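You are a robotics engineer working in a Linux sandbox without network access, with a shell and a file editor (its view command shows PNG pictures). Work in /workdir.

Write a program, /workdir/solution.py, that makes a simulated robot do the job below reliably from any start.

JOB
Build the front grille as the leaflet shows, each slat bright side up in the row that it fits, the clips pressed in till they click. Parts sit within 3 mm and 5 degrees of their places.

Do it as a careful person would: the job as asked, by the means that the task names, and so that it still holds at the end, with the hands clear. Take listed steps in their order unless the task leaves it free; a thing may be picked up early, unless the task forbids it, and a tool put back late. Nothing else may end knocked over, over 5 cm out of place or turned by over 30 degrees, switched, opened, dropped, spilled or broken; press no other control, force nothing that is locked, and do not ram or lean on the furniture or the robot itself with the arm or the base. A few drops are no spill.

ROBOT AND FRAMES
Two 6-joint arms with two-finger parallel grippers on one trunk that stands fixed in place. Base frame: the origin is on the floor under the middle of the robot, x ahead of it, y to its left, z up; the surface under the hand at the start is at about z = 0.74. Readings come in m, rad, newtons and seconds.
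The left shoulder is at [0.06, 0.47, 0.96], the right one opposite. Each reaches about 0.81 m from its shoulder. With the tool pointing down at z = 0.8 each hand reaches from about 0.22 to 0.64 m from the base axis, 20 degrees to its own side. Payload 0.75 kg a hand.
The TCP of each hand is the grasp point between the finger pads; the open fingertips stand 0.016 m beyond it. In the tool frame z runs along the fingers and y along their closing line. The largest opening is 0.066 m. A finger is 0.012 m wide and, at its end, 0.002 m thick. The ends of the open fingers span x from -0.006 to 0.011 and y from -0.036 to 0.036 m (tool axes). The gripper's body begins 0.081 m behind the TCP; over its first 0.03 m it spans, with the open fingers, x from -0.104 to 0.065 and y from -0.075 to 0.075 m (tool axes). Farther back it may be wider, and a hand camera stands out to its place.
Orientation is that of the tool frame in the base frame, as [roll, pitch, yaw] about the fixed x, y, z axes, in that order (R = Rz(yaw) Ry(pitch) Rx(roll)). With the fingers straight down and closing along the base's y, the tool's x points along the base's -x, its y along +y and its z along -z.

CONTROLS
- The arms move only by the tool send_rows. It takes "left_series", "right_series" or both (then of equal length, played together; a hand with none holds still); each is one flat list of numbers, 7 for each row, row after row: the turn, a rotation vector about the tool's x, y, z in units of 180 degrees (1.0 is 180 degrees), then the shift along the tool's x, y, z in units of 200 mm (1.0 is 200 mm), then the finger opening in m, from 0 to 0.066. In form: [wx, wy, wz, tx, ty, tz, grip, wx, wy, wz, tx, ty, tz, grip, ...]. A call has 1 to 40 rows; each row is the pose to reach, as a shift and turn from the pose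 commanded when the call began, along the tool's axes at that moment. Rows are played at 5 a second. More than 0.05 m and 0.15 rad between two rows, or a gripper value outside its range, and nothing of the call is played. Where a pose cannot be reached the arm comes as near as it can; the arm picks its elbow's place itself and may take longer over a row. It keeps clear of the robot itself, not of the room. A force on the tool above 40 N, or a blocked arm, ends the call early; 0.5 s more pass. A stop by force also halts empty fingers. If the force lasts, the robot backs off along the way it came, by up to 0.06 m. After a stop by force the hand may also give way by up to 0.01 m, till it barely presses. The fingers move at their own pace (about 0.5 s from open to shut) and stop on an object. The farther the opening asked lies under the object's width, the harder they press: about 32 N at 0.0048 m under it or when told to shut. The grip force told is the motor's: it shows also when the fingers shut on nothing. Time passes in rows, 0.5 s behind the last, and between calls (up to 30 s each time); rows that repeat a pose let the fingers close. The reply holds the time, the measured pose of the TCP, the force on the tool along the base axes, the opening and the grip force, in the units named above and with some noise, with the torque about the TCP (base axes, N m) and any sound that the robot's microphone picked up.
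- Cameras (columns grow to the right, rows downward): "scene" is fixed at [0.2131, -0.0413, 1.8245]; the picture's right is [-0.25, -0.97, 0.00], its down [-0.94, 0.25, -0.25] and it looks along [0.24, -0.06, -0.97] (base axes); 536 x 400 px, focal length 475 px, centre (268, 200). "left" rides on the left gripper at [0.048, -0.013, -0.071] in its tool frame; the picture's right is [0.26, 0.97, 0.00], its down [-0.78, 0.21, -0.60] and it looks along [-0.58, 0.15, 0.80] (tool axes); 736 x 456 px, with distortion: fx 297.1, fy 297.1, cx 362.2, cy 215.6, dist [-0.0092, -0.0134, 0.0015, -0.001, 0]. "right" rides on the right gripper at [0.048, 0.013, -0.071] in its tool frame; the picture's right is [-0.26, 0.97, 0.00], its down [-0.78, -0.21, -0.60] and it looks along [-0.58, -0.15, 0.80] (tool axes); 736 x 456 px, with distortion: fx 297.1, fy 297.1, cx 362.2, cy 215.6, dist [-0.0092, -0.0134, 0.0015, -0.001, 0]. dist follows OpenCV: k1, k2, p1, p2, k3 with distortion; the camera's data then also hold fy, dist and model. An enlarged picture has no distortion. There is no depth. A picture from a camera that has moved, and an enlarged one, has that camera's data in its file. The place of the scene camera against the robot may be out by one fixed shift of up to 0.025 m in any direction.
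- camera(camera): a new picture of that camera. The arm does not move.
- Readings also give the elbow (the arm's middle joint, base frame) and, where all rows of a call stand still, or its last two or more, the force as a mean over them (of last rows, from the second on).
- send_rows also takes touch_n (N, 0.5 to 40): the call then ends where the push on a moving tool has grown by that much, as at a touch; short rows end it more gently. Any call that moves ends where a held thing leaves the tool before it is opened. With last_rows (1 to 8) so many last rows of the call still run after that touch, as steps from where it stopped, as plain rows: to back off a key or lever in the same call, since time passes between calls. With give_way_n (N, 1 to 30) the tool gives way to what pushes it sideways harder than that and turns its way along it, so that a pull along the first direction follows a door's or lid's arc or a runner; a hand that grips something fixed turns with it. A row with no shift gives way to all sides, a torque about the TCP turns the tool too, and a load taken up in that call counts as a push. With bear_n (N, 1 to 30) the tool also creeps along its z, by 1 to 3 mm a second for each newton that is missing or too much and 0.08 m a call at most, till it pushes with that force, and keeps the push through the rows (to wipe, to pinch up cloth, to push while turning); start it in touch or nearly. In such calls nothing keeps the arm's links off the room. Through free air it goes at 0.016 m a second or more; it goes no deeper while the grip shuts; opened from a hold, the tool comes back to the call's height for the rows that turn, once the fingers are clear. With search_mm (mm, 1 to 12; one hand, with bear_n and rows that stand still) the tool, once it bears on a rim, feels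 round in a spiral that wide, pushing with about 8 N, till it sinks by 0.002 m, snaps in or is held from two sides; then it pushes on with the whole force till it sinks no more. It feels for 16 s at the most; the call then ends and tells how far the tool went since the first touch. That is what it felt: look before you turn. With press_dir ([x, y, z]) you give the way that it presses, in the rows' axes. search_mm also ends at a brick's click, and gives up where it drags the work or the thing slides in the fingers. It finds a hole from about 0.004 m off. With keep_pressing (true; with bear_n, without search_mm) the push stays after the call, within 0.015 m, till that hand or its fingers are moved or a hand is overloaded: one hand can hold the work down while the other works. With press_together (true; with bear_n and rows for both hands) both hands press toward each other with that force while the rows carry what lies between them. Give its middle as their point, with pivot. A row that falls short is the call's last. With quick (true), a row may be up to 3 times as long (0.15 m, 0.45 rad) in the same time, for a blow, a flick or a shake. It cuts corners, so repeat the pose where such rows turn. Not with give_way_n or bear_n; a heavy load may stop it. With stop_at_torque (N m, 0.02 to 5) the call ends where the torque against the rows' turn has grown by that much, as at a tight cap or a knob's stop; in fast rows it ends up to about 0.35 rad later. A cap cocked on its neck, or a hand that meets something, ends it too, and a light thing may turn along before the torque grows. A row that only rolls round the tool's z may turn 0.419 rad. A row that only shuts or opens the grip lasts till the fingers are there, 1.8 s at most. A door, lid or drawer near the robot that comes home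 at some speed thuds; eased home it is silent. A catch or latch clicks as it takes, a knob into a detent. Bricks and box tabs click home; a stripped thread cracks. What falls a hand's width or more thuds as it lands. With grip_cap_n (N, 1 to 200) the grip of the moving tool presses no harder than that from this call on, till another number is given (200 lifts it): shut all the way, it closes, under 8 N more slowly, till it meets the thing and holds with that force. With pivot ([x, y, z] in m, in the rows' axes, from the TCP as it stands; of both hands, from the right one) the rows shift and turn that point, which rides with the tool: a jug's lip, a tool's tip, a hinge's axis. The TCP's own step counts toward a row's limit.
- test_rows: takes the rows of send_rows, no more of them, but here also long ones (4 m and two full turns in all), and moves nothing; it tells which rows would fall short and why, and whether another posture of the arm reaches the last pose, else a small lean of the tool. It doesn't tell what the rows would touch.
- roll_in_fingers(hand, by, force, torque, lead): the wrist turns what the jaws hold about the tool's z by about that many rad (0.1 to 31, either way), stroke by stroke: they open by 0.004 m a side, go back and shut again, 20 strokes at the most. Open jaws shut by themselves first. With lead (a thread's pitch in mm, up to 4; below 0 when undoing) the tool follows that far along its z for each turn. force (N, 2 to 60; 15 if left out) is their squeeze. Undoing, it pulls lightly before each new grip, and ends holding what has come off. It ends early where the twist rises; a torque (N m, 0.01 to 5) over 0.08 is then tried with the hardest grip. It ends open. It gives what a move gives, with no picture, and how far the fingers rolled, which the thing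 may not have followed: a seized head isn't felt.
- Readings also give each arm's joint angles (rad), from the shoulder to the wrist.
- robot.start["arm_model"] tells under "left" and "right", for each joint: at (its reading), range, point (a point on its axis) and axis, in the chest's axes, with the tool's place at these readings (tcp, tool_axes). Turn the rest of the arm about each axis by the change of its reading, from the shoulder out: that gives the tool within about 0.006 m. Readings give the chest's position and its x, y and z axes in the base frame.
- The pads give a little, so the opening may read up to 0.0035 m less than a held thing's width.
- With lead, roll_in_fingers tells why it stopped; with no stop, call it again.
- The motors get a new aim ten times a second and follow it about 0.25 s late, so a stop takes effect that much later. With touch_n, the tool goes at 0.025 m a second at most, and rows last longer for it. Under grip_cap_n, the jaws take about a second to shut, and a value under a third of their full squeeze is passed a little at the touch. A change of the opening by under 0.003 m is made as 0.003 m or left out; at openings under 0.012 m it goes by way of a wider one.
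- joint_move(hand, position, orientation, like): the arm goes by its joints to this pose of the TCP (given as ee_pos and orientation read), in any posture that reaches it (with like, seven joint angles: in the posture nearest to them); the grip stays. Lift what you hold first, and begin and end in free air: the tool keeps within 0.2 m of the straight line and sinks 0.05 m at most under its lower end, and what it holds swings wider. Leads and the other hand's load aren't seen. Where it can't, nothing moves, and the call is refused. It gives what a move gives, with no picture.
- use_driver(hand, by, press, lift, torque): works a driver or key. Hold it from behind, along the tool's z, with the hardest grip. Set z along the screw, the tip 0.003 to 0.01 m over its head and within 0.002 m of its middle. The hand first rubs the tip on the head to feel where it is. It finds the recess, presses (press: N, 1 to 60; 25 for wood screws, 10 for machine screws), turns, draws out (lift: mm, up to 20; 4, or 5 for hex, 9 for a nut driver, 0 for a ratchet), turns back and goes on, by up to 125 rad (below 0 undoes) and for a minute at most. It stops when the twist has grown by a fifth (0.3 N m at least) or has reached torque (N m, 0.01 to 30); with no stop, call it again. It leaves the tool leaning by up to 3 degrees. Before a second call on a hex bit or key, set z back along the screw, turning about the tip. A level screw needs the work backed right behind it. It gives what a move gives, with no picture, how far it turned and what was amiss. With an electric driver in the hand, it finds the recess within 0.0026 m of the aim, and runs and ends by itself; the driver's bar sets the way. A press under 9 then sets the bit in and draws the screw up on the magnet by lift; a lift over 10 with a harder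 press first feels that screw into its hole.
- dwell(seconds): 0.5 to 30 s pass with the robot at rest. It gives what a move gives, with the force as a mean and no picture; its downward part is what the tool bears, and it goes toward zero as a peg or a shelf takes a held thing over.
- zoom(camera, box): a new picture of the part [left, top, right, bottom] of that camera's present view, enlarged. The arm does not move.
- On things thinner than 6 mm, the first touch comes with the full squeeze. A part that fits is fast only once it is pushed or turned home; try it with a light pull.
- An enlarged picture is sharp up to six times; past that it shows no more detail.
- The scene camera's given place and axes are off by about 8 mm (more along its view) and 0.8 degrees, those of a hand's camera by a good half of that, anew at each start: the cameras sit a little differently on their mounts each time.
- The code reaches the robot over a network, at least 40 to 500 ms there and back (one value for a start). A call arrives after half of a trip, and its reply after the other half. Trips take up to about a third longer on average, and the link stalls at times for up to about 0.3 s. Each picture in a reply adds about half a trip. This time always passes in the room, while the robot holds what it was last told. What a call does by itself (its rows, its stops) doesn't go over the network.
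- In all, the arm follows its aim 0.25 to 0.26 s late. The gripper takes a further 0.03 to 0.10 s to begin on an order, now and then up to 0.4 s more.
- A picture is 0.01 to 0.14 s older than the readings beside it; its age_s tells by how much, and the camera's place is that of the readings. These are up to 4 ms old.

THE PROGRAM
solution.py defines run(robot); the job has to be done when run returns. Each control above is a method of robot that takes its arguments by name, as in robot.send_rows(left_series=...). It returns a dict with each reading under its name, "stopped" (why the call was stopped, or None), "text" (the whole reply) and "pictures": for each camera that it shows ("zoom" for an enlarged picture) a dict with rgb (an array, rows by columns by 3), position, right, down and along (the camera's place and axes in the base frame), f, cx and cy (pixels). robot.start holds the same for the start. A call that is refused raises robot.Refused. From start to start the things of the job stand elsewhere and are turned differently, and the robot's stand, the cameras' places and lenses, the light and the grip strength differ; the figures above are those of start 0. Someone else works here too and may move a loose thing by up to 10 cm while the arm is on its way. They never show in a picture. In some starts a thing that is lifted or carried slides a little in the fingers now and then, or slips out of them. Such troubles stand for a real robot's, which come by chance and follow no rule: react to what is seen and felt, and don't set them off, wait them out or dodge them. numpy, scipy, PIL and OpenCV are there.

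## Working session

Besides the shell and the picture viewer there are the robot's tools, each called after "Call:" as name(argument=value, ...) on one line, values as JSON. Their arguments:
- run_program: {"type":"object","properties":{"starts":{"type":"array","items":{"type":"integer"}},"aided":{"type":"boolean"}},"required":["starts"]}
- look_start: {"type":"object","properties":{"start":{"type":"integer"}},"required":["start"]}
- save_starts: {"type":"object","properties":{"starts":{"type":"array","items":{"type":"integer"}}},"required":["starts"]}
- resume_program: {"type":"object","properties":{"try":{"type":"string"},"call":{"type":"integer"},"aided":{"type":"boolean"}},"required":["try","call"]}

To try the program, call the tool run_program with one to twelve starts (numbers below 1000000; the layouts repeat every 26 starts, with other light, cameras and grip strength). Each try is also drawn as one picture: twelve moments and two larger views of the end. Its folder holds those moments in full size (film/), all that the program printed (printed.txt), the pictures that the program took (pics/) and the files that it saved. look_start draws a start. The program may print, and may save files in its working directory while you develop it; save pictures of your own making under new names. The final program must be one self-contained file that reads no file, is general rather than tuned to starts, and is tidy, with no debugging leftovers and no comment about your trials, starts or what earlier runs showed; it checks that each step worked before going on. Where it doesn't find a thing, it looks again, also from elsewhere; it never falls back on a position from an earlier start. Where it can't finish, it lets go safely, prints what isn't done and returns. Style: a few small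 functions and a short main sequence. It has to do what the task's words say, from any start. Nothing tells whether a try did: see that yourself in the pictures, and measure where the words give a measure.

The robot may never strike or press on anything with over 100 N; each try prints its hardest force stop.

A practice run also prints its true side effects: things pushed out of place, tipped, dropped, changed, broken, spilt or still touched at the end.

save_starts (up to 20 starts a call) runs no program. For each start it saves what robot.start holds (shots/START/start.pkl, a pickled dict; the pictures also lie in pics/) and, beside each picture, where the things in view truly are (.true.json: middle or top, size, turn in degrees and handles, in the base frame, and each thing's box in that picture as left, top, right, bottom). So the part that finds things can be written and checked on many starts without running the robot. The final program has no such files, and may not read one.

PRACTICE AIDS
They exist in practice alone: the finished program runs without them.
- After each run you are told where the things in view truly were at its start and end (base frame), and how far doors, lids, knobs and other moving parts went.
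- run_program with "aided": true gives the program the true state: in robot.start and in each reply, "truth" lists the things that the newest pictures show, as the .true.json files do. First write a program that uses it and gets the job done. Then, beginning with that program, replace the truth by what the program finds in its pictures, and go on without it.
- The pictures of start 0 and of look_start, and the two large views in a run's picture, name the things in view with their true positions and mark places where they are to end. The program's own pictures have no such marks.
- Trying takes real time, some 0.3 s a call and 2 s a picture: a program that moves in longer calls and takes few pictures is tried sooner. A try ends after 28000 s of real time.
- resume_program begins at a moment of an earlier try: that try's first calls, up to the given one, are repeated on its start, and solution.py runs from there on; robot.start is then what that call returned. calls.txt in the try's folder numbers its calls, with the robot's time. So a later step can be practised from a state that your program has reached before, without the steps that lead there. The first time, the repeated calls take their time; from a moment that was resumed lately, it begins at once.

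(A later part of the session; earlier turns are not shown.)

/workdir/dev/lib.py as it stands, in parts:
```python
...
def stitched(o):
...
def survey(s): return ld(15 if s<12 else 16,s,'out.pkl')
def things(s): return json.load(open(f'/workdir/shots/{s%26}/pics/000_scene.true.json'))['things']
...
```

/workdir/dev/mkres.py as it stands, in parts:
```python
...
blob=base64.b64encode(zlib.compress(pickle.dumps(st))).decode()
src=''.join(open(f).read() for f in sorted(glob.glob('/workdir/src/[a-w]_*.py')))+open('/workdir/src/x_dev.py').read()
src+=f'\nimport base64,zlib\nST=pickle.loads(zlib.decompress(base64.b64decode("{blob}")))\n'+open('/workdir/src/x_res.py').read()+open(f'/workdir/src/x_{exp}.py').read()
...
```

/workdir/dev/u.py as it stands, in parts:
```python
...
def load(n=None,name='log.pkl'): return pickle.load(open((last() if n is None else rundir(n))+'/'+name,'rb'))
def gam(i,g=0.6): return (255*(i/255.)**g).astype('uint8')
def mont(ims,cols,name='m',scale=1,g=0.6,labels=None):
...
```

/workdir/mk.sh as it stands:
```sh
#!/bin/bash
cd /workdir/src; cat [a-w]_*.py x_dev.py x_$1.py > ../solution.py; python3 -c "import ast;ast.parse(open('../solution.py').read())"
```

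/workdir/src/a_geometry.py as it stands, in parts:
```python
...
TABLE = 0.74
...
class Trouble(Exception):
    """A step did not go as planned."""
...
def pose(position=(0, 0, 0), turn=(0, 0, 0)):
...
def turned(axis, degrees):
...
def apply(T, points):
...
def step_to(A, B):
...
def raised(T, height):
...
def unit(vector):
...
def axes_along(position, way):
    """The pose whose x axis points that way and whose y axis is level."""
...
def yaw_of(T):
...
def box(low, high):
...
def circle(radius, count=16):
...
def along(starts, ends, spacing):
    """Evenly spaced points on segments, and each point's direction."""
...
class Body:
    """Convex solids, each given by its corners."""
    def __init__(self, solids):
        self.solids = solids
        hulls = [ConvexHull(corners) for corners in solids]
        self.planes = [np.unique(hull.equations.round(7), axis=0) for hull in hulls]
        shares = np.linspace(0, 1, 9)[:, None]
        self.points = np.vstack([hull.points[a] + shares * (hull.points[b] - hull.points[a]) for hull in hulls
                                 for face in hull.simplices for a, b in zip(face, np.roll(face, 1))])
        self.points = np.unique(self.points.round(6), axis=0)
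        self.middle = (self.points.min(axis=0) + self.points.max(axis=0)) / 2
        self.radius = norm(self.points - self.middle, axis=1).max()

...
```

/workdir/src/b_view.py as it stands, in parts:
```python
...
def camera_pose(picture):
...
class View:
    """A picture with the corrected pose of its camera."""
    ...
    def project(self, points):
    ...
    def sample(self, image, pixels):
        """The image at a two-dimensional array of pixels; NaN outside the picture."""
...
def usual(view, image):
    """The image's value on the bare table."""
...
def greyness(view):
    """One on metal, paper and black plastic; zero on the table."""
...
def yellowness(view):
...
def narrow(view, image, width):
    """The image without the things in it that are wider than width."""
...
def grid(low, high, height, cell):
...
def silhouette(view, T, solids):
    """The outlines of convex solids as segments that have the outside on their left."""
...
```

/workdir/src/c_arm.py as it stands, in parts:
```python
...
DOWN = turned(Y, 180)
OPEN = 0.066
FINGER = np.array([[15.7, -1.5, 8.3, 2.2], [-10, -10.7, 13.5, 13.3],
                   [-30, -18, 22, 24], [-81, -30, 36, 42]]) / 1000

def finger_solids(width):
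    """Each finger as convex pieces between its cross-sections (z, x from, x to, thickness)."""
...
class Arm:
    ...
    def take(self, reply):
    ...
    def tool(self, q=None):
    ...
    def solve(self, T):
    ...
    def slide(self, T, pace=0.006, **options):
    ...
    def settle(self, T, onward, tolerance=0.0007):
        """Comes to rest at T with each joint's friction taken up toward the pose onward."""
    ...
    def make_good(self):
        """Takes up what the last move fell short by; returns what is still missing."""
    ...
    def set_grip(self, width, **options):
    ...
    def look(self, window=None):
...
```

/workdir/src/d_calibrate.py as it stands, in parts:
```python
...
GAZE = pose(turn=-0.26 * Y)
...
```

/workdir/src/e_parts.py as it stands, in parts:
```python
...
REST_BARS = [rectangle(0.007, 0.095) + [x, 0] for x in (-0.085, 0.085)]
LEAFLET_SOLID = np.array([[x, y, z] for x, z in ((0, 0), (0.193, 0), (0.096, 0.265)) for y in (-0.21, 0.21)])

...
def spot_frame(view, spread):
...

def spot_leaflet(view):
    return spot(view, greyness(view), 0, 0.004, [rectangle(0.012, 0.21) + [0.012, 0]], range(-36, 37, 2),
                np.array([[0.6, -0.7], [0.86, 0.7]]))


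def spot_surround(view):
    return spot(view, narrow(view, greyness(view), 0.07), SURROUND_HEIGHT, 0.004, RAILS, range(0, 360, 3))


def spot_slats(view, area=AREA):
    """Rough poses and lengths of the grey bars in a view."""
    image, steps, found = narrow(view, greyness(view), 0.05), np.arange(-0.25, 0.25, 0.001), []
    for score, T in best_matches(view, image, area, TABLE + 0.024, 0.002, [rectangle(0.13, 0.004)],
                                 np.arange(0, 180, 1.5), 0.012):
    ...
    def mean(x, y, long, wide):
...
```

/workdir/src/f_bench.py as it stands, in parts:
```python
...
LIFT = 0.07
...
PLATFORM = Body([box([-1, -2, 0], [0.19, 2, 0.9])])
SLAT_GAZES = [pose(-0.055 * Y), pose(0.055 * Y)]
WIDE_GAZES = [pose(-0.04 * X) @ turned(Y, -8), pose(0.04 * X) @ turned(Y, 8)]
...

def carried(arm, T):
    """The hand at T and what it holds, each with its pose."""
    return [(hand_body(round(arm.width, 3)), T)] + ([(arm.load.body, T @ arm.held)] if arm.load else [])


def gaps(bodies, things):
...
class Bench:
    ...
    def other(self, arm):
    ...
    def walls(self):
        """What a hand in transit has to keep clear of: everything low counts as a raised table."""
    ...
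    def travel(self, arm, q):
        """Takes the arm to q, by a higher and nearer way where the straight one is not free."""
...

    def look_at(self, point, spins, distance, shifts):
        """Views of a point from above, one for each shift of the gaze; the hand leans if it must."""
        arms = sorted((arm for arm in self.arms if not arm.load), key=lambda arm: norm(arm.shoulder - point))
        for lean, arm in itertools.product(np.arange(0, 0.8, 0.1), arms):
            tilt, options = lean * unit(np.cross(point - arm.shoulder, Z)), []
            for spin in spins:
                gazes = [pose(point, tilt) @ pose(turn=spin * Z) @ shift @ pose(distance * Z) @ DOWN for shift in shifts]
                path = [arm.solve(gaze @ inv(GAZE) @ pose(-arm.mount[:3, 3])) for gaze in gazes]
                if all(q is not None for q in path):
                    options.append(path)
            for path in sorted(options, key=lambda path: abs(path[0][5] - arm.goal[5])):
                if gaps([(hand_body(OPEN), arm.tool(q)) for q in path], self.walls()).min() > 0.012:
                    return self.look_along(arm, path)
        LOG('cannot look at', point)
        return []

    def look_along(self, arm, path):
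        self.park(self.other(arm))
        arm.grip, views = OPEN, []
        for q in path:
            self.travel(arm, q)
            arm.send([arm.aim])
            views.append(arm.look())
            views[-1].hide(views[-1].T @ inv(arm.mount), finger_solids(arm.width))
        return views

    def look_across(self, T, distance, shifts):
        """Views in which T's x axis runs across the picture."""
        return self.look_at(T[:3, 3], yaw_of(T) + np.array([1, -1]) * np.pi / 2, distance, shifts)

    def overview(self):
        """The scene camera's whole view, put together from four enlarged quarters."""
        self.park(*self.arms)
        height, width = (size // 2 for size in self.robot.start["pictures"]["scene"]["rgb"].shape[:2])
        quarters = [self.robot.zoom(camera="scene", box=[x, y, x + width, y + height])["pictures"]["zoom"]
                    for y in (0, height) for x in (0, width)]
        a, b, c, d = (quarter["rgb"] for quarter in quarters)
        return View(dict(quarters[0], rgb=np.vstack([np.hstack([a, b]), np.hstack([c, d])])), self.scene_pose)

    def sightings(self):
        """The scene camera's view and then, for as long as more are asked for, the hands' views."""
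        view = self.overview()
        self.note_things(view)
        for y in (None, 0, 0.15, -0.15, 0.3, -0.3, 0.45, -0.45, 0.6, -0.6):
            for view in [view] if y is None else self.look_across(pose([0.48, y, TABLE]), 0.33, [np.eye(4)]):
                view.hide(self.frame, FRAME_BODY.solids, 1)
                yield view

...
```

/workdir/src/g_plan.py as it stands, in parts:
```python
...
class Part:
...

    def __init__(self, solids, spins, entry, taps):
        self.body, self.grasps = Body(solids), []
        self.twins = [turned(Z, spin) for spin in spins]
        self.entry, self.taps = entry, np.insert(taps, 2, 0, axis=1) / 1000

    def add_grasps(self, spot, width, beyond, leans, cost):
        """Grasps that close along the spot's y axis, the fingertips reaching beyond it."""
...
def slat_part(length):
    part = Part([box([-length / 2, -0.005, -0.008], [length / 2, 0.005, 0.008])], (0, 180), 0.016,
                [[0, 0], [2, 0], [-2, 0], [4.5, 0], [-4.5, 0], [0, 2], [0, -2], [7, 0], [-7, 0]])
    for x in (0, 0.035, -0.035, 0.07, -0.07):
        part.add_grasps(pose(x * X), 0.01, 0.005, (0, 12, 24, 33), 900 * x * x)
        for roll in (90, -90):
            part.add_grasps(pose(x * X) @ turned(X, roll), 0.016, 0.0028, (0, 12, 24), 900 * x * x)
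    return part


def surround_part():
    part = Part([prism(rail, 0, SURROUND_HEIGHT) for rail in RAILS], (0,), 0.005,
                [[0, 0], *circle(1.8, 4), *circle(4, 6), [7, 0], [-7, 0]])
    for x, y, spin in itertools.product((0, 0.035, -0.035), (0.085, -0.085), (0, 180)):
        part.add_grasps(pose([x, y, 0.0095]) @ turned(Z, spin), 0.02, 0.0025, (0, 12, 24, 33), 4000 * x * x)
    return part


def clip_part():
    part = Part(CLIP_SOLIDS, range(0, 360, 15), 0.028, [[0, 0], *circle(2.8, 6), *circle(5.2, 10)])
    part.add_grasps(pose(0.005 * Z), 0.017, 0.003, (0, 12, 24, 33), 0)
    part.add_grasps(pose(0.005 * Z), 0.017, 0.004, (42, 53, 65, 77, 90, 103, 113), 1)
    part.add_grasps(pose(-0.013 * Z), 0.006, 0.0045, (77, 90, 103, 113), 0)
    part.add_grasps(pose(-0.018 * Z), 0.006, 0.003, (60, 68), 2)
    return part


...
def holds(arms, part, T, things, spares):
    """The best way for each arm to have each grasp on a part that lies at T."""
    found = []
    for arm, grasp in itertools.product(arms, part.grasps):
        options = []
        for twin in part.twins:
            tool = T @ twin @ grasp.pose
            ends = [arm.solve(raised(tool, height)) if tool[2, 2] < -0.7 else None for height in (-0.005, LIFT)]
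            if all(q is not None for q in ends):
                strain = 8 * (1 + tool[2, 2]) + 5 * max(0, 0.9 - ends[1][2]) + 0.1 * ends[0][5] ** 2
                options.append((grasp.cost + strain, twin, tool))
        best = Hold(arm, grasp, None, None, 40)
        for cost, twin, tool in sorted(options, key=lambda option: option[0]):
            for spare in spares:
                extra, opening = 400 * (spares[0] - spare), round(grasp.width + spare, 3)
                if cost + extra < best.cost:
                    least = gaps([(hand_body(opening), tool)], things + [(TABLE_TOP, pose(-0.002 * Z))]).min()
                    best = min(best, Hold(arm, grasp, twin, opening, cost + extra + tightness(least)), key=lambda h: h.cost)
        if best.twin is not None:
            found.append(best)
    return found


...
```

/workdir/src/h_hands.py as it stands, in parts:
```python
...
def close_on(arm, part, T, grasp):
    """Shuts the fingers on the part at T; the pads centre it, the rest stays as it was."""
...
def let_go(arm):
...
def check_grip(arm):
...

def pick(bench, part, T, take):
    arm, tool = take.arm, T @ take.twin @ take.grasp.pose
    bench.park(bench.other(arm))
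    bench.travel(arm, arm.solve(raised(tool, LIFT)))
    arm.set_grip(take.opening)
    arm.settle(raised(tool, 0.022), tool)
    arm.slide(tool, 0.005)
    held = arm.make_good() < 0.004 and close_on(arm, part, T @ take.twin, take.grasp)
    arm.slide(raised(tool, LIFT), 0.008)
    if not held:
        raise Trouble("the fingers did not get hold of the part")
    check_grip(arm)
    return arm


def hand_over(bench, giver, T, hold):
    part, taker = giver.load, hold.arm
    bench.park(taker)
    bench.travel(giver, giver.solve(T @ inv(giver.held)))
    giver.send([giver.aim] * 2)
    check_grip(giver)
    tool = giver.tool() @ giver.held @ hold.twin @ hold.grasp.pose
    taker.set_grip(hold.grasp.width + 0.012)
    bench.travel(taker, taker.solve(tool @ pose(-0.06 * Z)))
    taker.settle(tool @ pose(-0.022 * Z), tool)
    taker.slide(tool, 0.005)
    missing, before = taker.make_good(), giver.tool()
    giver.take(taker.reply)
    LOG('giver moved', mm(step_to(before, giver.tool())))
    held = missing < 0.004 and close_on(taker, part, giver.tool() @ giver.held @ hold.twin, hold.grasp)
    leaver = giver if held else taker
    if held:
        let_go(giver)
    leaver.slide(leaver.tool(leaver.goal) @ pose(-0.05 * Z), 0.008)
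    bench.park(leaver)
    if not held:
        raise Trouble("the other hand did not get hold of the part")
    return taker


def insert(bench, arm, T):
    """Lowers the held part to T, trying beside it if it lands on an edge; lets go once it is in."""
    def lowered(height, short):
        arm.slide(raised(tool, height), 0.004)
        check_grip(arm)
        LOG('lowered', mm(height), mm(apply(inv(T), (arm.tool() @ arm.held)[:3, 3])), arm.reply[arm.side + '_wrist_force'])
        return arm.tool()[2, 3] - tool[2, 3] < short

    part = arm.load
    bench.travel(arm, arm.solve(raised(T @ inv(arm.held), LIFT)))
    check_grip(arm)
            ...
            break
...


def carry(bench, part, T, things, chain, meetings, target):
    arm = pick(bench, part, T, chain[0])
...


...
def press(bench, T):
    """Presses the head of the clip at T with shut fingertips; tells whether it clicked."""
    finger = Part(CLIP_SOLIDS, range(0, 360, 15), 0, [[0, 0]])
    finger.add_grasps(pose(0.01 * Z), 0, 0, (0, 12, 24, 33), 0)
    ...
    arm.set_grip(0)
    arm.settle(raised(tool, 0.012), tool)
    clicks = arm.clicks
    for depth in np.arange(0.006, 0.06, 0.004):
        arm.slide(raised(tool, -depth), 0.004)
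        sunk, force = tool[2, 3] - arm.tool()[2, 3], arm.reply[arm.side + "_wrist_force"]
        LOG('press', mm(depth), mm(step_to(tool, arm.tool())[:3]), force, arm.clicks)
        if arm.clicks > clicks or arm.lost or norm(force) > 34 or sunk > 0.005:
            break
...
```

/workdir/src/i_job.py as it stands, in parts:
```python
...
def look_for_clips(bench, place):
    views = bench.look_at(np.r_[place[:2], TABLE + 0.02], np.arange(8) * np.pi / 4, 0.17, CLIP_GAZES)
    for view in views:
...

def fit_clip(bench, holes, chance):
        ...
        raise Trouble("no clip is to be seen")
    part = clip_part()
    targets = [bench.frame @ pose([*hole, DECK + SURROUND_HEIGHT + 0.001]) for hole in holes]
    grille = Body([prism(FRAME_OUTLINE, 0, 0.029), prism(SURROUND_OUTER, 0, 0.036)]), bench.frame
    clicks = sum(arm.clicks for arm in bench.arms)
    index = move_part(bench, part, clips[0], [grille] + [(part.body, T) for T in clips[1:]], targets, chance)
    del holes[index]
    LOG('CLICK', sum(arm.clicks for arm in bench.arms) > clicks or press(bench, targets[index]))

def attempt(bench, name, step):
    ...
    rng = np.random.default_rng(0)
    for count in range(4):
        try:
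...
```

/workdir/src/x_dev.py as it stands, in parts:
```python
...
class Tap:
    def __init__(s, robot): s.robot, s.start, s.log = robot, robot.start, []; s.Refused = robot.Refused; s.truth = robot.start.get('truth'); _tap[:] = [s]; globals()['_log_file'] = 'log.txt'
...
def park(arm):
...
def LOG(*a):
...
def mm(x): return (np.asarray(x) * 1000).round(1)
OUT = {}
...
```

View /workdir/tmp/m.png

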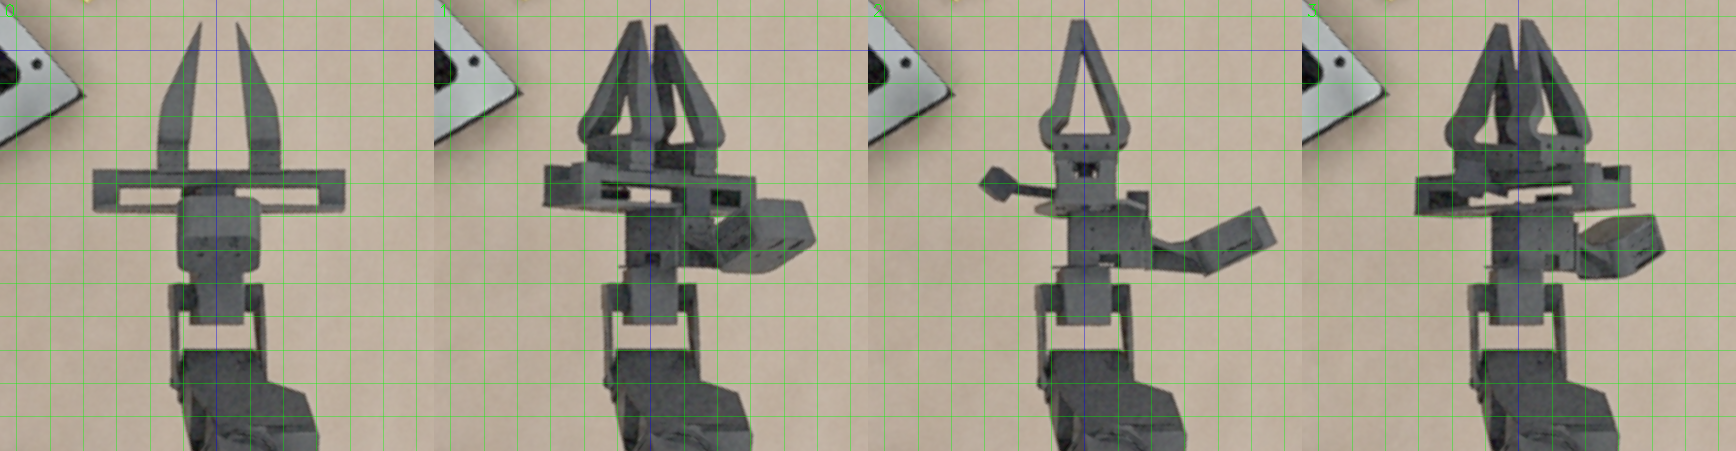

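```bash
cd /workdir && python3 - <<'E'
def sub(f,a,b,n=1):
    s=open('src/'+f).read(); assert s.count(a)>=1,(f,a); open('src/'+f,'w').write(s.replace(a,b) if n==0 else s.replace(a,b,n))
def cut(f,a,b,new):
    s=open('src/'+f).read(); i=s.index(a); j=s.index(b,i) if b else len(s); open('src/'+f,'w').write(s[:i]+new+s[j:])
cut('a_geometry.py',"        shares = np.linspace(0, 1, 9)","        self.middle =",'''        edges = [hull.points[sorted(pair)] for hull in hulls for face in hull.simplices
                 for pair in itertools.combinations(face, 2)]
        points = [np.linspace(a, b, 2 + min(20, int(norm(b - a) / 0.006))) for a, b in edges]
        self.points = np.unique(np.vstack(points).round(6), axis=0)
''')
sub('c_arm.py','[-81, -30, 36, 42]','[-74, -33, 34, 31]')
cut('f_bench.py','SLAT_GAZES =','def carried','''SLAT_GAZES = [pose(-0.055 * X), pose(0.055 * X)]
WIDE_GAZES = [pose(0.04 * Y) @ turned(X, -8), pose(-0.04 * Y) @ turned(X, 8)]
CLIP_GAZES = [turned(X, 17), turned(Y, -17), turned(X, -17)]
HAND_BOXES = np.array([[[-20, -76, -98], [20, 76, -70]], [[-40, -30, -200], [32, 30, -88]],
                       [[18, -26, -92], [65, 26, -68]], [[-118, -27, -137], [-38, 27, -92]]]) / 1000


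@functools.lru_cache(maxsize=None)
def hand_body(width):
    return Body(finger_solids(width) + [box(*corners) for corners in HAND_BOXES])


''')
cut('f_bench.py','    def look_at(','    def look_along','''    def look_at(self, T, spins, distance, shifts):
        """Views of T from above, one for each shift of the gaze in T's axes; the hand leans if it must."""
        point, level = T[:3, 3], pose(turn=yaw_of(T) * Z)
        arms = sorted((arm for arm in self.arms if not arm.load), key=lambda arm: norm(arm.shoulder - point))
        for lean, arm in itertools.product(np.arange(0, 0.8, 0.07), arms):
            above, options = pose(point, lean * unit(np.cross(point - arm.shoulder, Z))) @ level, []
            for spin in spins:
                gazes = [above @ shift @ turned(Z, spin) @ pose(distance * Z) @ DOWN for shift in shifts]
                path = [arm.solve(gaze @ inv(GAZE) @ pose(-arm.mount[:3, 3])) for gaze in gazes]
                if all(q is not None for q in path):
                    options.append(path)
            for path in sorted(options, key=lambda path: abs(path[0][5] - arm.goal[5])):
                if gaps([(hand_body(OPEN), arm.tool(q)) for q in path], self.walls()).min() > 0.012:
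                    return self.look_along(arm, path)
        LOG('cannot look at', point)
        return []

''')
cut('f_bench.py','    def look_across(','    def overview','''    def look_across(self, T, distance, shifts):
        """Views in which T's x axis runs across the picture."""
        return self.look_at(T, (90, -90), distance, shifts)

    def look_around(self, point):
        """Close views of a point from three sides."""
        outward = min((point - arm.shoulder for arm in self.arms), key=norm)
        return self.look_at(axes_along(point, outward * [1, 1, 0]), range(0, 360, 45), 0.17, CLIP_GAZES)

''')
cut('e_parts.py','def spot_leaflet','def spot_surround','''def spot_leaflet(view):
    """The leaflet's front edge, with table before it and paper behind it."""
    image, options = greyness(view) - narrow(view, greyness(view), 0.05), []
    for yaw in range(-40, 41, 2):
        spots = apply(pose([0.72, 0, TABLE]) @ turned(Z, yaw), grid([-0.3, -0.7], [0.3, 0.7], 0, 0.004))
        strips = cv2.blur(np.nan_to_num(view.sample(image, view.project(spots))), (5, 105))
        rise = np.roll(strips, -3, axis=1) - np.roll(strips, 3, axis=1)
        score = (rise - spots[..., 0] + 0.7) * (abs(spots[..., 0] - 0.74) < 0.12)
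        options.append((score.max(), pose(spots.reshape(-1, 3)[score.argmax()]) @ turned(Z, yaw)))
    return max(options, key=lambda option: option[0])


''')
cut('g_plan.py',"    part.add_grasps(pose(0.005 * Z), 0.017, 0.003, (0, 12","    return part\n\n\ndef tightness",'''    for lean in (0, 12, 24, 33):
        part.add_grasps(pose((0.002 + 0.005 * np.sin(np.radians(lean))) * Z), 0.017, 0, [lean], 0)
    part.add_grasps(pose(0.005 * Z), 0.017, 0.004, (42, 53, 65, 77, 90, 103, 113, 122), 1)
    part.add_grasps(pose(0.005 * Z), 0.017, 0.0015, (53, 65, 77, 90, 103), 8)
    part.add_grasps(pose(-0.013 * Z), 0.006, 0.0045, (77, 90, 103, 113, 122), 0)
    part.add_grasps(pose(-0.019 * Z), 0.006, 0.003, (45, 60, 68, 90, 103, 113, 122), 3)
''')
sub('g_plan.py','if tool[2, 2] < -0.7 else','if tool[2, 2] < -0.6 else')
E
cd dev && cat > s10.py <<'E'
from lib import *
ims=[]
for s in range(24):
    o=survey(s); p=stitched(o); v=View(p,camera_pose(p))
    seen,sh=spot_frame(v,[0.01,0.01,0.03,0.01,0.01,0.05]); fr=pose([*seen[:2,3],TABLE],yaw_of(seen)*Z); v.T=fr@inv(seen)@v.T
    sc,T=spot_leaflet(v); print(s,'%.2f'%sc,T[:2,3].round(2),round(np.degrees(yaw_of(T))),end=' | ')
    im=gam(np.nan_to_num(v.rgb)).copy(); P,_=along(*silhouette(v,T,[LEAFLET_SOLID]),0.004)
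    for u in v.project(apply(T,P)):
        if abs(u).max()<5000: cv2.circle(im,(int(u[0]),int(u[1])),4,(255,0,0),-1)
    ims.append(cv2.resize(im,(268,200),interpolation=cv2.INTER_AREA))
mont(ims,6,'m',1,g=1)
E
python3 s10.py
```

```text
0 1.06 [ 0.62 -0.75] -30 | 1 0.92 [ 0.68 -0.13] -2 | 2 1.08 [ 0.62 -0.75] -30 | 3 1.08 [0.62 0.71] 32 | 4 1.08 [0.62 0.75] 30 | 5 1.08 [ 0.62 -0.71] -32 | 6 1.08 [ 0.62 -0.71] -32 | 7 1.08 [ 0.62 -0.71] -32 | 8 1.08 [ 0.62 -0.68] -34 | 9 1.02 [0.68 0.02] 10 | 10 1.00 [ 0.62 -0.75] -30 | 11 0.90 [ 0.62 -0.71] -32 | 12 0.94 [ 0.62 -0.71] -32 | 13 1.08 [0.62 0.71] 32 | 14 1.07 [0.62 0.75] 30 | 15 1.03 [0.62 0.75] 30 | 16 1.08 [ 0.62 -0.71] -32 | 17 1.08 [ 0.62 -0.71] -32 | 18 1.00 [ 0.62 -0.71] -32 | 19 0.94 [ 0.62 -0.71] -32 | 20 1.08 [ 0.62 -0.71] -32 | 21 0.93 [0.62 0.71] 32 | 22 1.07 [ 0.62 -0.75] -30 | 23 1.08 [ 0.62 -0.75] -30 | 
```

View /workdir/tmp/m.png

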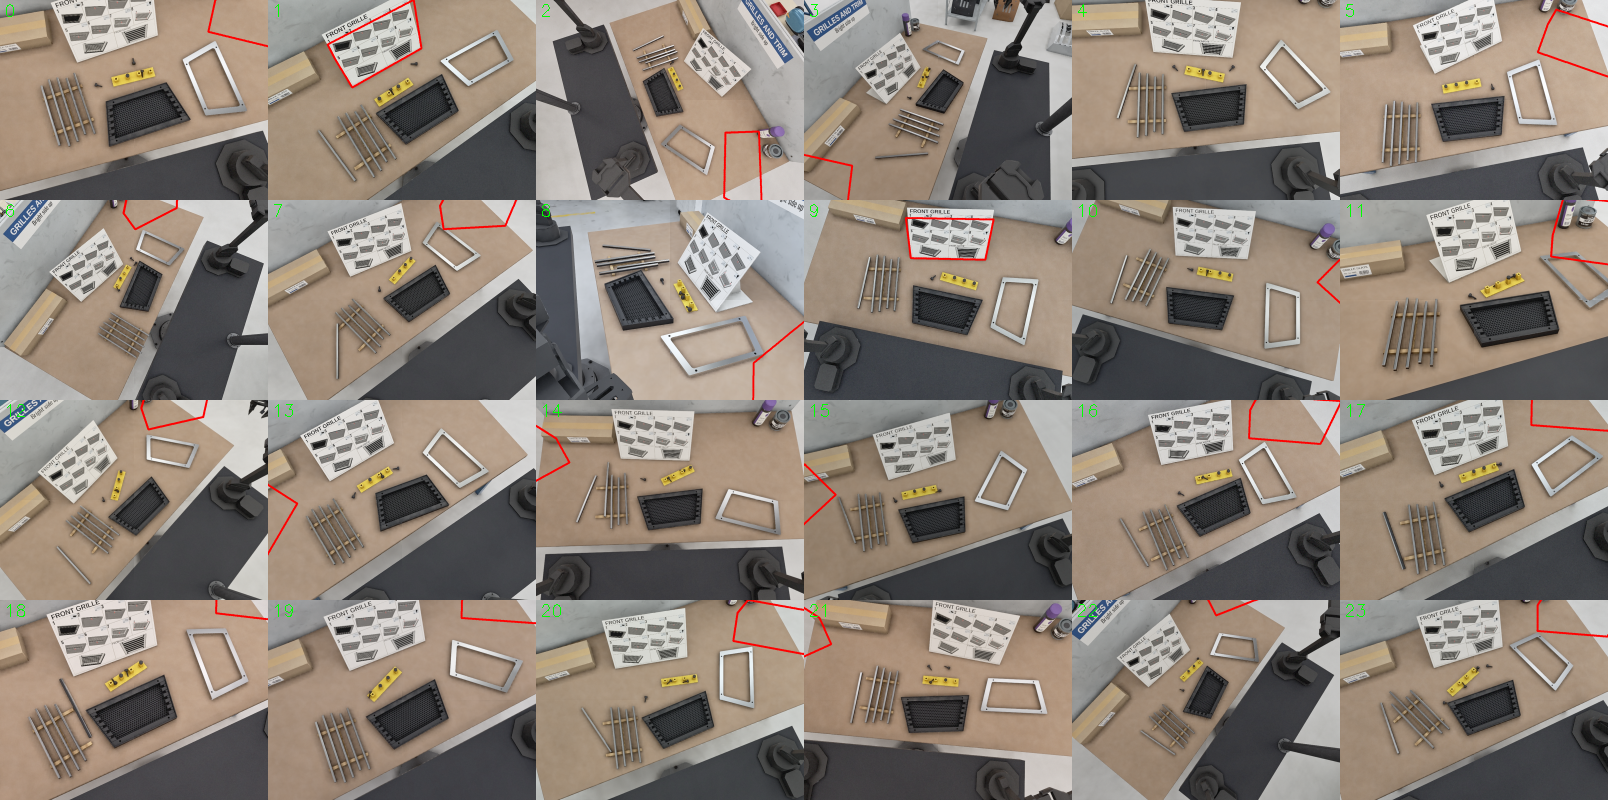

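```bash
cd /workdir && cat > dev/ed.py <<'E'
def sub(f,a,b,n=1):
    s=open('/workdir/src/'+f).read(); assert s.count(a)>=1,(f,a); open('/workdir/src/'+f,'w').write(s.replace(a,b) if n==0 else s.replace(a,b,n))
def cut(f,a,b,new):
    s=open('/workdir/src/'+f).read(); i=s.index(a); j=s.index(b,i) if b else len(s); open('/workdir/src/'+f,'w').write(s[:i]+new+s[j:])
E
cd dev && python3 - <<'E'
from ed import *
sub('e_parts.py',"score = (rise - spots[..., 0] + 0.7) * (abs(spots[..., 0] - 0.74) < 0.12)","score = (rise - spots[..., 0] + 0.7) * (abs(spots[..., :2] - [0.74, 0]) < [0.12, 0.38]).all(axis=2)")
sub('e_parts.py',"(0.096, 0.265))","(0.085, 0.275))")
E
python3 s10.py
```

```text
0 0.67 [ 0.75 -0.1 ] 6 | 1 0.92 [ 0.68 -0.13] -2 | 2 0.65 [ 0.76 -0.11] 20 | 3 0.77 [ 0.75 -0.1 ] -8 | 4 0.96 [ 0.7  -0.08] -10 | 5 0.86 [ 0.77 -0.15] 18 | 6 0.77 [ 0.73 -0.01] -18 | 7 0.79 [ 0.76 -0.05] -10 | 8 0.91 [ 0.72 -0.01] 2 | 9 1.02 [0.68 0.02] 10 | 10 0.98 [0.7  0.06] 14 | 11 0.72 [ 0.76 -0.21] 16 | 12 0.65 [ 0.72 -0.  ] 4 | 13 0.85 [ 0.79 -0.38] -38 | 14 0.74 [0.73 0.04] -4 | 15 0.93 [0.72 0.04] 0 | 16 0.91 [ 0.76 -0.21] -14 | 17 0.95 [ 0.69 -0.14] -4 | 18 0.68 [0.69 0.03] -2 | 19 0.88 [ 0.72 -0.08] -4 | 20 0.88 [ 0.77 -0.03] -10 | 21 0.57 [ 0.71 -0.26] -6 | 22 0.77 [0.75 0.01] -10 | 23 0.90 [ 0.74 -0.11] -6 | 
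```

View /workdir/tmp/m.png

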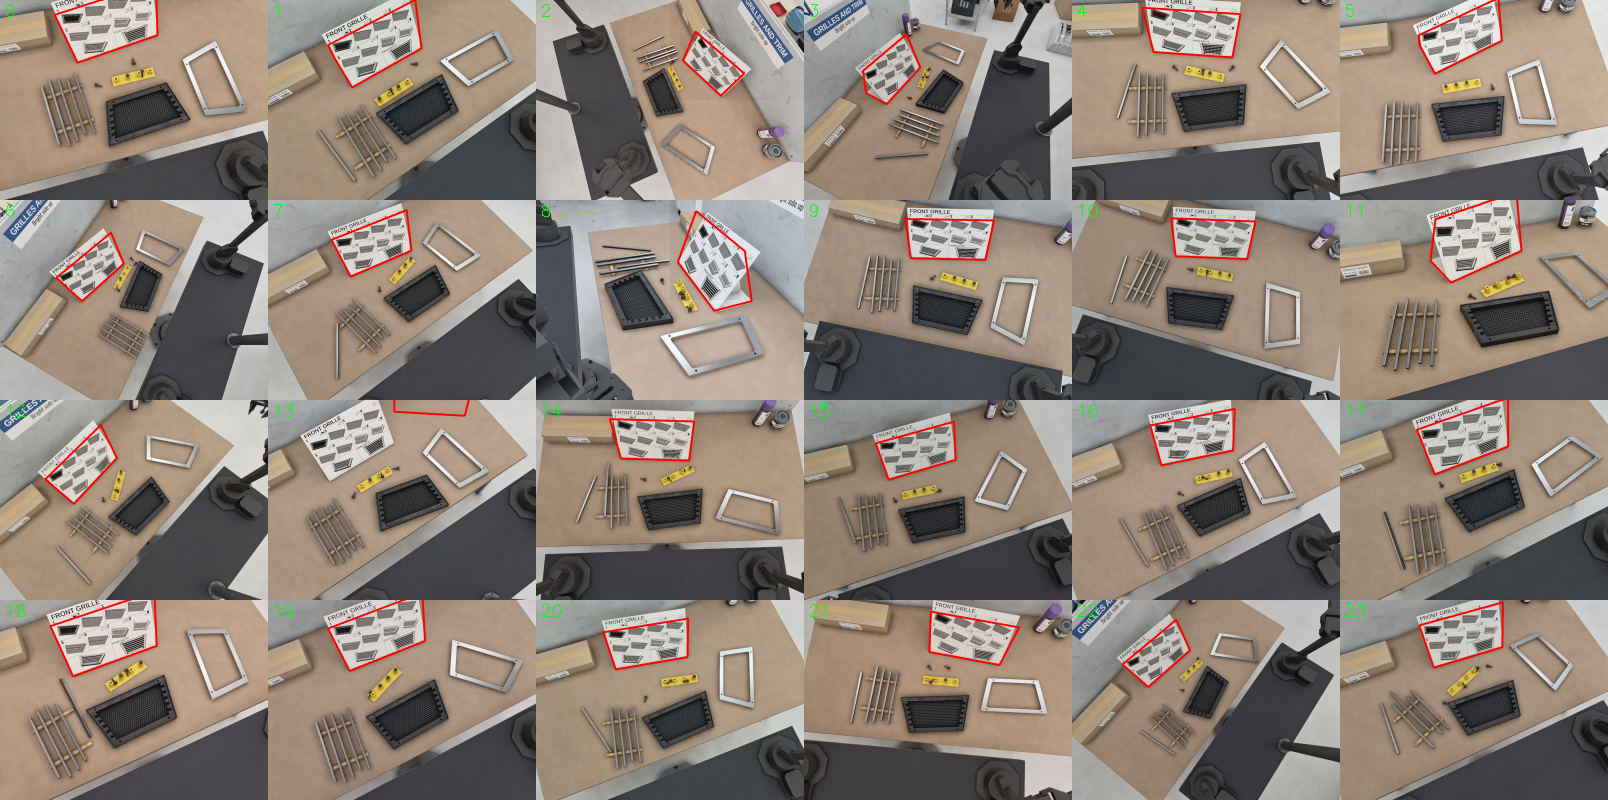

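```bash
cd /workdir/dev && python3 - <<'E'
from ed import *
sub('e_parts.py','def spot_leaflet(view):','def spot_leaflet(view, frame):')
sub('e_parts.py','''"""The leaflet's front edge, with table before it and paper behind it."""
    image, options = greyness(view) - narrow(view, greyness(view), 0.05), []
''','''"""The leaflet's front edge beyond the frame, with table before it and paper behind it."""
    pale = np.clip(1.6 - 2 * yellowness(view) / usual(view, yellowness(view)), 0, 1)
    image, options = pale - narrow(view, pale, 0.05), []
''')
sub('e_parts.py','- [0.74, 0]) < [0.12, 0.38])','- [0.74, frame[1, 3]]) < [0.12, 0.25])')
sub('f_bench.py','spot_leaflet(view)','spot_leaflet(view, self.frame)')

cut('h_hands.py','def pick(','def hand_over','''def lifts_stand(bench, arm):
    """Whether the hand's camera sees the clip stand off the table."""
    if "stand" not in bench.things:
        return False
    view, T = arm.look(), bench.things["stand"][1]
    spots = apply(T, grid([-0.1, -0.02], [0.101, 0.021], 0.005, 0.004))
    yellow = np.float32((yellowness(view) > 0.55) & (view.light > 30))
    down, up = (np.nan_to_num(view.sample(yellow, view.project(spots + lift * Z))).mean() for lift in (0, LIFT))
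    LOG('stand', round(down, 2), round(up, 2))
    return up > 0.5 * down + 0.15


def pick(bench, part, T, take):
    arm, tool = take.arm, T @ take.twin @ take.grasp.pose
    bench.park(bench.other(arm))
    bench.travel(arm, arm.solve(raised(tool, LIFT)))
    arm.set_grip(take.opening)
    arm.settle(raised(tool, 0.022), tool)
    arm.slide(tool, 0.005)
    held = arm.make_good() < 0.004 and close_on(arm, part, T @ take.twin, take.grasp)
    arm.slide(raised(tool, LIFT), 0.008)
    if not held:
        raise Trouble("the fingers did not get hold of the part")
    check_grip(arm)
    if part.body.radius < 0.05 and lifts_stand(bench, arm):
        arm.slide(tool, 0.005)
        let_go(arm)
        arm.slide(raised(tool, LIFT), 0.008)
        raise Trouble("the stand came up with the clip")
    return arm


''')
cut('h_hands.py','def insert(','def carry','''def lower(arm, tool, height):
    """Lowers the held part toward tool, step by step till it is blocked; returns what is missing."""
    for height in np.linspace(height, -0.006, 2 + round(height / 0.006)):
        arm.slide(raised(tool, height), 0.003)
        check_grip(arm)
        missing = step_to(tool, arm.tool())[:3]
        if missing[2] - height > 0.007:
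            break
    LOG('lowered', mm(height), mm(missing), arm.reply[arm.side + '_wrist_force'])
    return missing


def insert(bench, arm, T):
    """Lowers the held part to T, trying beside it if it lands on an edge; lets go once it is in."""
    part = arm.load
    bench.travel(arm, arm.solve(raised(T @ inv(arm.held), LIFT)))
    check_grip(arm)
    PEEK(arm)
    for tap in part.taps:
        tool = T @ pose(tap) @ inv(arm.held)
        arm.settle(raised(tool, part.entry + 0.006), tool)
        check_grip(arm)
        missing = lower(arm, tool, part.entry - 0.004)
        if missing[2] < part.slack and norm(missing[:2]) < 0.006:
            let_go(arm)
            break
    arm.slide(raised(tool, LIFT), 0.008)
    if arm.load:
        raise Trouble("the part does not go into its place")


''')
sub('g_plan.py','def __init__(self, solids, spins, entry, taps):','def __init__(self, solids, spins, entry, slack, taps):')
sub('g_plan.py','self.entry, self.taps = entry,','self.entry, self.slack, self.taps = entry, slack,')
sub('g_plan.py','(0, 180), 0.016,','(0, 180), 0.016, 0.004,')
sub('g_plan.py','(0,), 0.005,','(0,), 0.005, 0.004,')
sub('g_plan.py','0.028, [[0, 0], *circle(2.8, 6), *circle(5.2, 10)])','0.028, 0.014, [[0, 0], *circle(2.5, 5), *circle(4.5, 7)])')
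sub('h_hands.py','range(0, 360, 15), 0, [[0, 0]])','range(0, 360, 15), 0, 0, [[0, 0]])')
sub('h_hands.py','''arm.settle(raised(tool, 0.012), tool)
    clicks = arm.clicks
    for depth in np.arange(0.006, 0.06, 0.004):''','''arm.settle(raised(tool, 0.022), tool)
    clicks = arm.clicks
    for depth in np.arange(0.002, 0.06, 0.004):''')
sub('h_hands.py','norm(force) > 34 or sunk > 0.005','norm(force) > 37 or sunk > 0.006')
sub('h_hands.py','''        LOG('press', mm(depth), mm(step_to(tool, arm.tool())[:3]), force, arm.clicks)
''','')
sub('h_hands.py','''    arm.slide(raised(tool, LIFT), 0.008)
    return arm.clicks > clicks''','''    LOG('press', mm(depth), mm(step_to(tool, arm.tool())[:3]), force, arm.clicks - clicks)
    arm.slide(raised(tool, LIFT), 0.008)
    return arm.clicks > clicks''')
sub('i_job.py','views = bench.look_at(np.r_[place[:2], TABLE + 0.02], np.arange(8) * np.pi / 4, 0.17, CLIP_GAZES)','views = bench.look_around(np.r_[place[:2], TABLE + 0.02])')
sub('i_job.py','''    LOG('CLICK', sum''','''    bench.look_around(targets[index][:3, 3])
    LOG('CLICK', sum''')
sub('i_job.py','''    part = clip_part()
''','''    part = clip_part()
    if clips[0][2, 2] > 0.99 and abs(clips[0][2, 3] - TABLE - 0.0335) < 0.003:
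        clips[0][2, 3] = TABLE + 0.034
''')
sub('i_job.py','for count in range(4):','for count in range(3):')
sub('f_bench.py','for y in (None, 0, 0.15, -0.15, 0.3, -0.3, 0.45, -0.45, 0.6, -0.6):','for y in (None, 0):')
open('/workdir/src/x_dev.py','a').write('''def PEEK(arm):
    arm.look(); n = 'clip' if arm.load.body.radius < 0.05 else 'surround' if len(arm.load.twins) == 1 else 'grille slat'
    OUT.setdefault('peeks', []).append((len(arm.robot.log), arm.side, arm.tool(), arm.held, n, arm.robot.truth))
''')
E
sed -i 's/spot_leaflet(v)/spot_leaflet(v,fr)/' s10.py; sed -i 's/spot_leaflet(v)/spot_leaflet(v,b.frame)/' p1.py; python3 s10.py; echo; (timeout 500 python3 p2.py $(seq 0 2 25) > ../tmp/a.txt 2>&1 &  timeout 500 python3 p2.py $(seq 1 2 25) > ../tmp/b.txt 2>&1; wait); sort -n ../tmp/a.txt ../tmp/b.txt
```

```text
0 0.57 [ 0.75 -0.11] 6 | 1 0.90 [ 0.68 -0.14] -2 | 2 0.59 [ 0.76 -0.1 ] 20 | 3 0.77 [ 0.75 -0.11] -8 | 4 0.98 [ 0.7  -0.08] -10 | 5 0.75 [ 0.77 -0.15] 18 | 6 0.80 [ 0.74 -0.01] -18 | 7 0.81 [ 0.76 -0.05] -10 | 8 0.93 [ 0.72 -0.01] 2 | 9 1.02 [0.68 0.02] 10 | 10 0.98 [0.7  0.06] 14 | 11 0.61 [ 0.76 -0.2 ] 14 | 12 0.57 [ 0.72 -0.  ] 4 | 13 0.86 [0.74 0.1 ] 0 | 14 0.73 [0.73 0.04] -4 | 15 0.89 [0.72 0.04] 0 | 16 0.89 [ 0.76 -0.21] -14 | 17 0.85 [ 0.69 -0.14] -4 | 18 0.54 [0.69 0.03] -2 | 19 0.87 [ 0.72 -0.09] -4 | 20 0.85 [ 0.77 -0.03] -10 | 21 0.57 [ 0.72 -0.27] -6 | 22 0.74 [ 0.75 -0.  ] -10 | 23 0.83 [ 0.74 -0.11] -6 | 
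0 [ 0.58 -0.2 ] head dir -9 ['r4/77 c16', 'r-13/90 c0', 'r4/77 c16']
1 [ 0.58 -0.07] head dir -4 ['r-18/103 c25', 'r-13/90 c1', 'r-18/103 c25']
3 [0.63 0.03] head dir 170 ['l2/42 c20', 'l2/42 c20', 'l2/42 c20']
4 [ 0.59 -0.11] head dir -9 ['r-18/113 c23', 'r-13/90 c1', 'r4/77 c22']
6 [0.6  0.01] head dir 157 ['l4/53 c40', 'l4/53 c40', 'l4/53 c40']
8 [ 0.63 -0.11] head dir 110 ['r-13/90 c19', 'r-14/77 c2', 'r-13/90 c19']
10 [0.61 0.05] head dir 2 ['l-17/122 c20', 'l-12/103 c2', 'l-17/122 c20']
12 [ 0.57 -0.05] head dir -126 ['r5/33 c30', 'r3/53 c2', 'r5/33 c30']
13 [0.61 0.06] head dir -173 ['l3/53 c9', 'l3/65 c3', 'l3/53 c9']
14 [ 0.59 -0.04] head dir 5 ['r-18/113 c14', 'r-12/103 c1', 'r-18/113 c14']
14 [ 0.64 -0.13] head dir -87 ['r4/77 c14', 'r3/65 c2', 'r4/77 c14']
16 [ 0.62 -0.03] head dir 39 ['r-11/113 c18', 'r-11/113 c18', 'r-11/113 c18']
16 [ 0.64 -0.19] head dir 3 ['r-12/103 c19', 'r-12/103 c1', 'r-12/103 c19']
18 [0.56 0.08] head dir 157 ['l-20/60 c22', 'l3/53 c2', 'l-20/60 c22']
18 [0.59 0.01] head dir 27 ['l-18/103 c25', 'r-11/113 c2', 'l-18/103 c25']
19 [0.58 0.09] head dir -80 ['l-18/103 c10', 'l-13/90 c1', 'l-18/103 c10']
20 [ 0.64 -0.12] head dir -104 ['r3/65 c16', 'r5/33 c3', 'r3/65 c16']
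23 [ 0.64 -0.11] head dir 45 ['r-17/122 c8', 'r-11/122 c1', 'r-17/122 c8']
25 [0.54 0.11] head dir 109 ['l-20/60 c14', 'l-20/60 c14', 'l-20/60 c14']
25 [0.58 0.03] head dir -160 ['-', 'l4/77 c3', '-']
```

```bash
cd /workdir && ./mk.sh full && python3 -m pyflakes solution.py 2>/dev/null | head
```

```text
(no output)
```

Call:
run_program(starts=[1,17,18], aided=true)

```text
start 1: the program ran to its end; ended at 1294 s after 675 calls; force stops 0; side effects: none; picture: runs/025_start1/film.png
truly, at the start (base frame, m): grille frame middle [0.411, -0.13, 0.755], turned -92.0 degrees; shortest grille slat middle [0.44, 0.135, 0.76], turned 0.0 degrees; short grille slat middle [0.456, 0.309, 0.748], turned -174.0 degrees; medium grille slat middle [0.44, 0.095, 0.76], turned 0.0 degrees; long grille slat middle [0.44, 0.175, 0.76], turned 0.0 degrees; longest grille slat middle [0.44, 0.215, 0.76], turned 0.0 degrees; grille surround middle [0.466, -0.547, 0.747], turned -94.0 degrees; push clip middle [0.565, 0.005, 0.766], turned -89.0 degrees; push clip middle [0.569, -0.068, 0.752], turned 176.0 degrees; push clip middle [0.566, -0.105, 0.766], turned -89.0 degrees; push clip middle [0.637, -0.249, 0.747], turned 51.0 degrees; slat rest middle [0.44, 0.175, 0.746], turned 0.0 degrees; clip stand middle [0.566, -0.077, 0.757], turned -89.0 degrees
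truly, at the end (base frame, m): grille frame middle [0.411, -0.127, 0.755], turned -92.0 degrees; shortest grille slat middle [0.357, -0.125, 0.756], turned -92.0 degrees; short grille slat middle [0.385, -0.126, 0.756], turned -92.0 degrees; medium grille slat middle [0.424, -0.141, 0.763], turned -94.0 degrees; long grille slat middle [0.439, -0.128, 0.756], turned -92.0 degrees; longest grille slat middle [0.465, -0.129, 0.756], turned -92.0 degrees; grille surround middle [0.424, -0.129, 0.788], turned -92.0 degrees; push clip middle [0.49, 0.001, 0.773], turned -47.0 degrees; push clip middle [0.575, -0.058, 0.752], turned -144.0 degrees; push clip middle [0.331, -0.009, 0.771], turned -63.0 degrees; push clip middle [0.639, -0.25, 0.747], turned 6.0 degrees; clip stand middle [0.573, -0.065, 0.757], turned -91.0 degrees; leaflet middle [0.796, -0.131, 0.873], turned -92.0 degrees; slat rest middle [0.44, 0.175, 0.746], turned 0.0 degrees
clip 3: the fingers did not get hold of the part
clip 3: the fingers did not get hold of the part
clip 3: the fingers did not get hold of the part
NOT DONE clip 3 is not in place

start 17: the program ran to its end; ended at 601 s after 368 calls; force stops 0; side effects: none; picture: runs/025_start17/film.png
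truly, at the start (base frame, m): grille frame middle [0.454, -0.096, 0.755], turned -92.0 degrees; shortest grille slat middle [0.428, 0.221, 0.76], turned -14.0 degrees; short grille slat middle [0.484, 0.388, 0.745], turned -1.0 degrees; medium grille slat middle [0.418, 0.182, 0.76], turned -14.0 degrees; long grille slat middle [0.437, 0.26, 0.76], turned -14.0 degrees; longest grille slat middle [0.447, 0.299, 0.76], turned -14.0 degrees; grille surround middle [0.468, -0.546, 0.747], turned 101.0 degrees; push clip middle [0.644, 0.076, 0.747], turned 3.0 degrees; push clip middle [0.62, -0.098, 0.766], turned -96.0 degrees; push clip middle [0.615, -0.153, 0.766], turned -96.0 degrees; push clip middle [0.612, -0.236, 0.749], turned -9.0 degrees; slat rest middle [0.437, 0.26, 0.746], turned -14.0 degrees; clip stand middle [0.617, -0.126, 0.757], turned -96.0 degrees; leaflet middle [0.792, -0.129, 0.873], turned -92.0 degrees
truly, at the end (base frame, m): grille frame middle [0.452, -0.099, 0.755], turned -92.0 degrees; shortest grille slat middle [0.428, 0.221, 0.76], turned -14.0 degrees; short grille slat middle [0.484, 0.388, 0.745], turned -1.0 degrees; medium grille slat middle [0.48, -0.096, 0.756], turned 87.0 degrees; long grille slat middle [0.437, 0.26, 0.76], turned -14.0 degrees; longest grille slat middle [0.507, -0.101, 0.756], turned 88.0 degrees; grille surround middle [0.468, -0.546, 0.747], turned 101.0 degrees; push clip middle [0.644, 0.076, 0.747], turned 3.0 degrees; push clip middle [0.62, -0.098, 0.766], turned -96.0 degrees; push clip middle [0.615, -0.153, 0.766], turned -96.0 degrees; push clip middle [0.612, -0.236, 0.749], turned -9.0 degrees; slat rest middle [0.437, 0.26, 0.746], turned -14.0 degrees
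slat 3: the slat is nowhere to be seen
slat 3: the slat is nowhere to be seen
slat 3: the slat is nowhere to be seen
NOT DONE slat 3 is not in place

start 18: the program ran to its end; ended at 1367 s after 687 calls; force stops 0; side effects: none; picture: runs/025_start18/film.png
truly, at the start (base frame, m): grille frame middle [0.398, 0.045, 0.755], turned -88.0 degrees; shortest grille slat middle [0.433, 0.332, 0.76], turned 7.0 degrees; short grille slat middle [0.418, 0.451, 0.76], turned 7.0 degrees; medium grille slat middle [0.531, 0.276, 0.745], turned -175.0 degrees; long grille slat middle [0.428, 0.372, 0.76], turned 7.0 degrees; longest grille slat middle [0.423, 0.411, 0.76], turned 7.0 degrees; grille surround middle [0.479, -0.412, 0.747], turned -10.0 degrees; push clip middle [0.572, 0.075, 0.752], turned -23.0 degrees; push clip middle [0.573, 0.038, 0.766], turned -78.0 degrees; push clip middle [0.585, 0.004, 0.752], turned -153.0 degrees; push clip middle [0.595, -0.07, 0.766], turned -78.0 degrees; slat rest middle [0.428, 0.372, 0.746], turned 7.0 degrees; clip stand middle [0.578, 0.011, 0.757], turned -78.0 degrees
truly, at the end (base frame, m): grille frame middle [0.398, 0.046, 0.755], turned -88.0 degrees; shortest grille slat middle [0.344, 0.044, 0.756], turned -89.0 degrees; short grille slat middle [0.372, 0.045, 0.756], turned -89.0 degrees; medium grille slat middle [0.398, 0.046, 0.756], turned 91.0 degrees; long grille slat middle [0.426, 0.046, 0.756], turned -88.0 degrees; longest grille slat middle [0.452, 0.048, 0.756], turned -89.0 degrees; grille surround middle [0.399, 0.046, 0.772], turned -88.0 degrees; push clip middle [0.562, 0.05, 0.752], turned -49.0 degrees; push clip middle [0.316, -0.071, 0.771],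 turned -104.0 degrees; push clip middle [0.577, -0.014, 0.752], turned 117.0 degrees; push clip middle [0.487, -0.104, 0.771], turned -66.0 degrees; clip stand middle [0.57, -0.011, 0.757], turned -75.0 degrees; leaflet middle [0.763, 0.02, 0.873], turned -91.0 degrees; slat rest middle [0.428, 0.372, 0.746], turned 7.0 degrees
slat 3: the slat is nowhere to be seen
slat 3: the slat is nowhere to be seen
clip 3: the fingers did not get hold of the part
clip 3: the fingers did not get hold of the part
clip 3: the fingers did not get hold of the part
NOT DONE clip 3 is not in place
```

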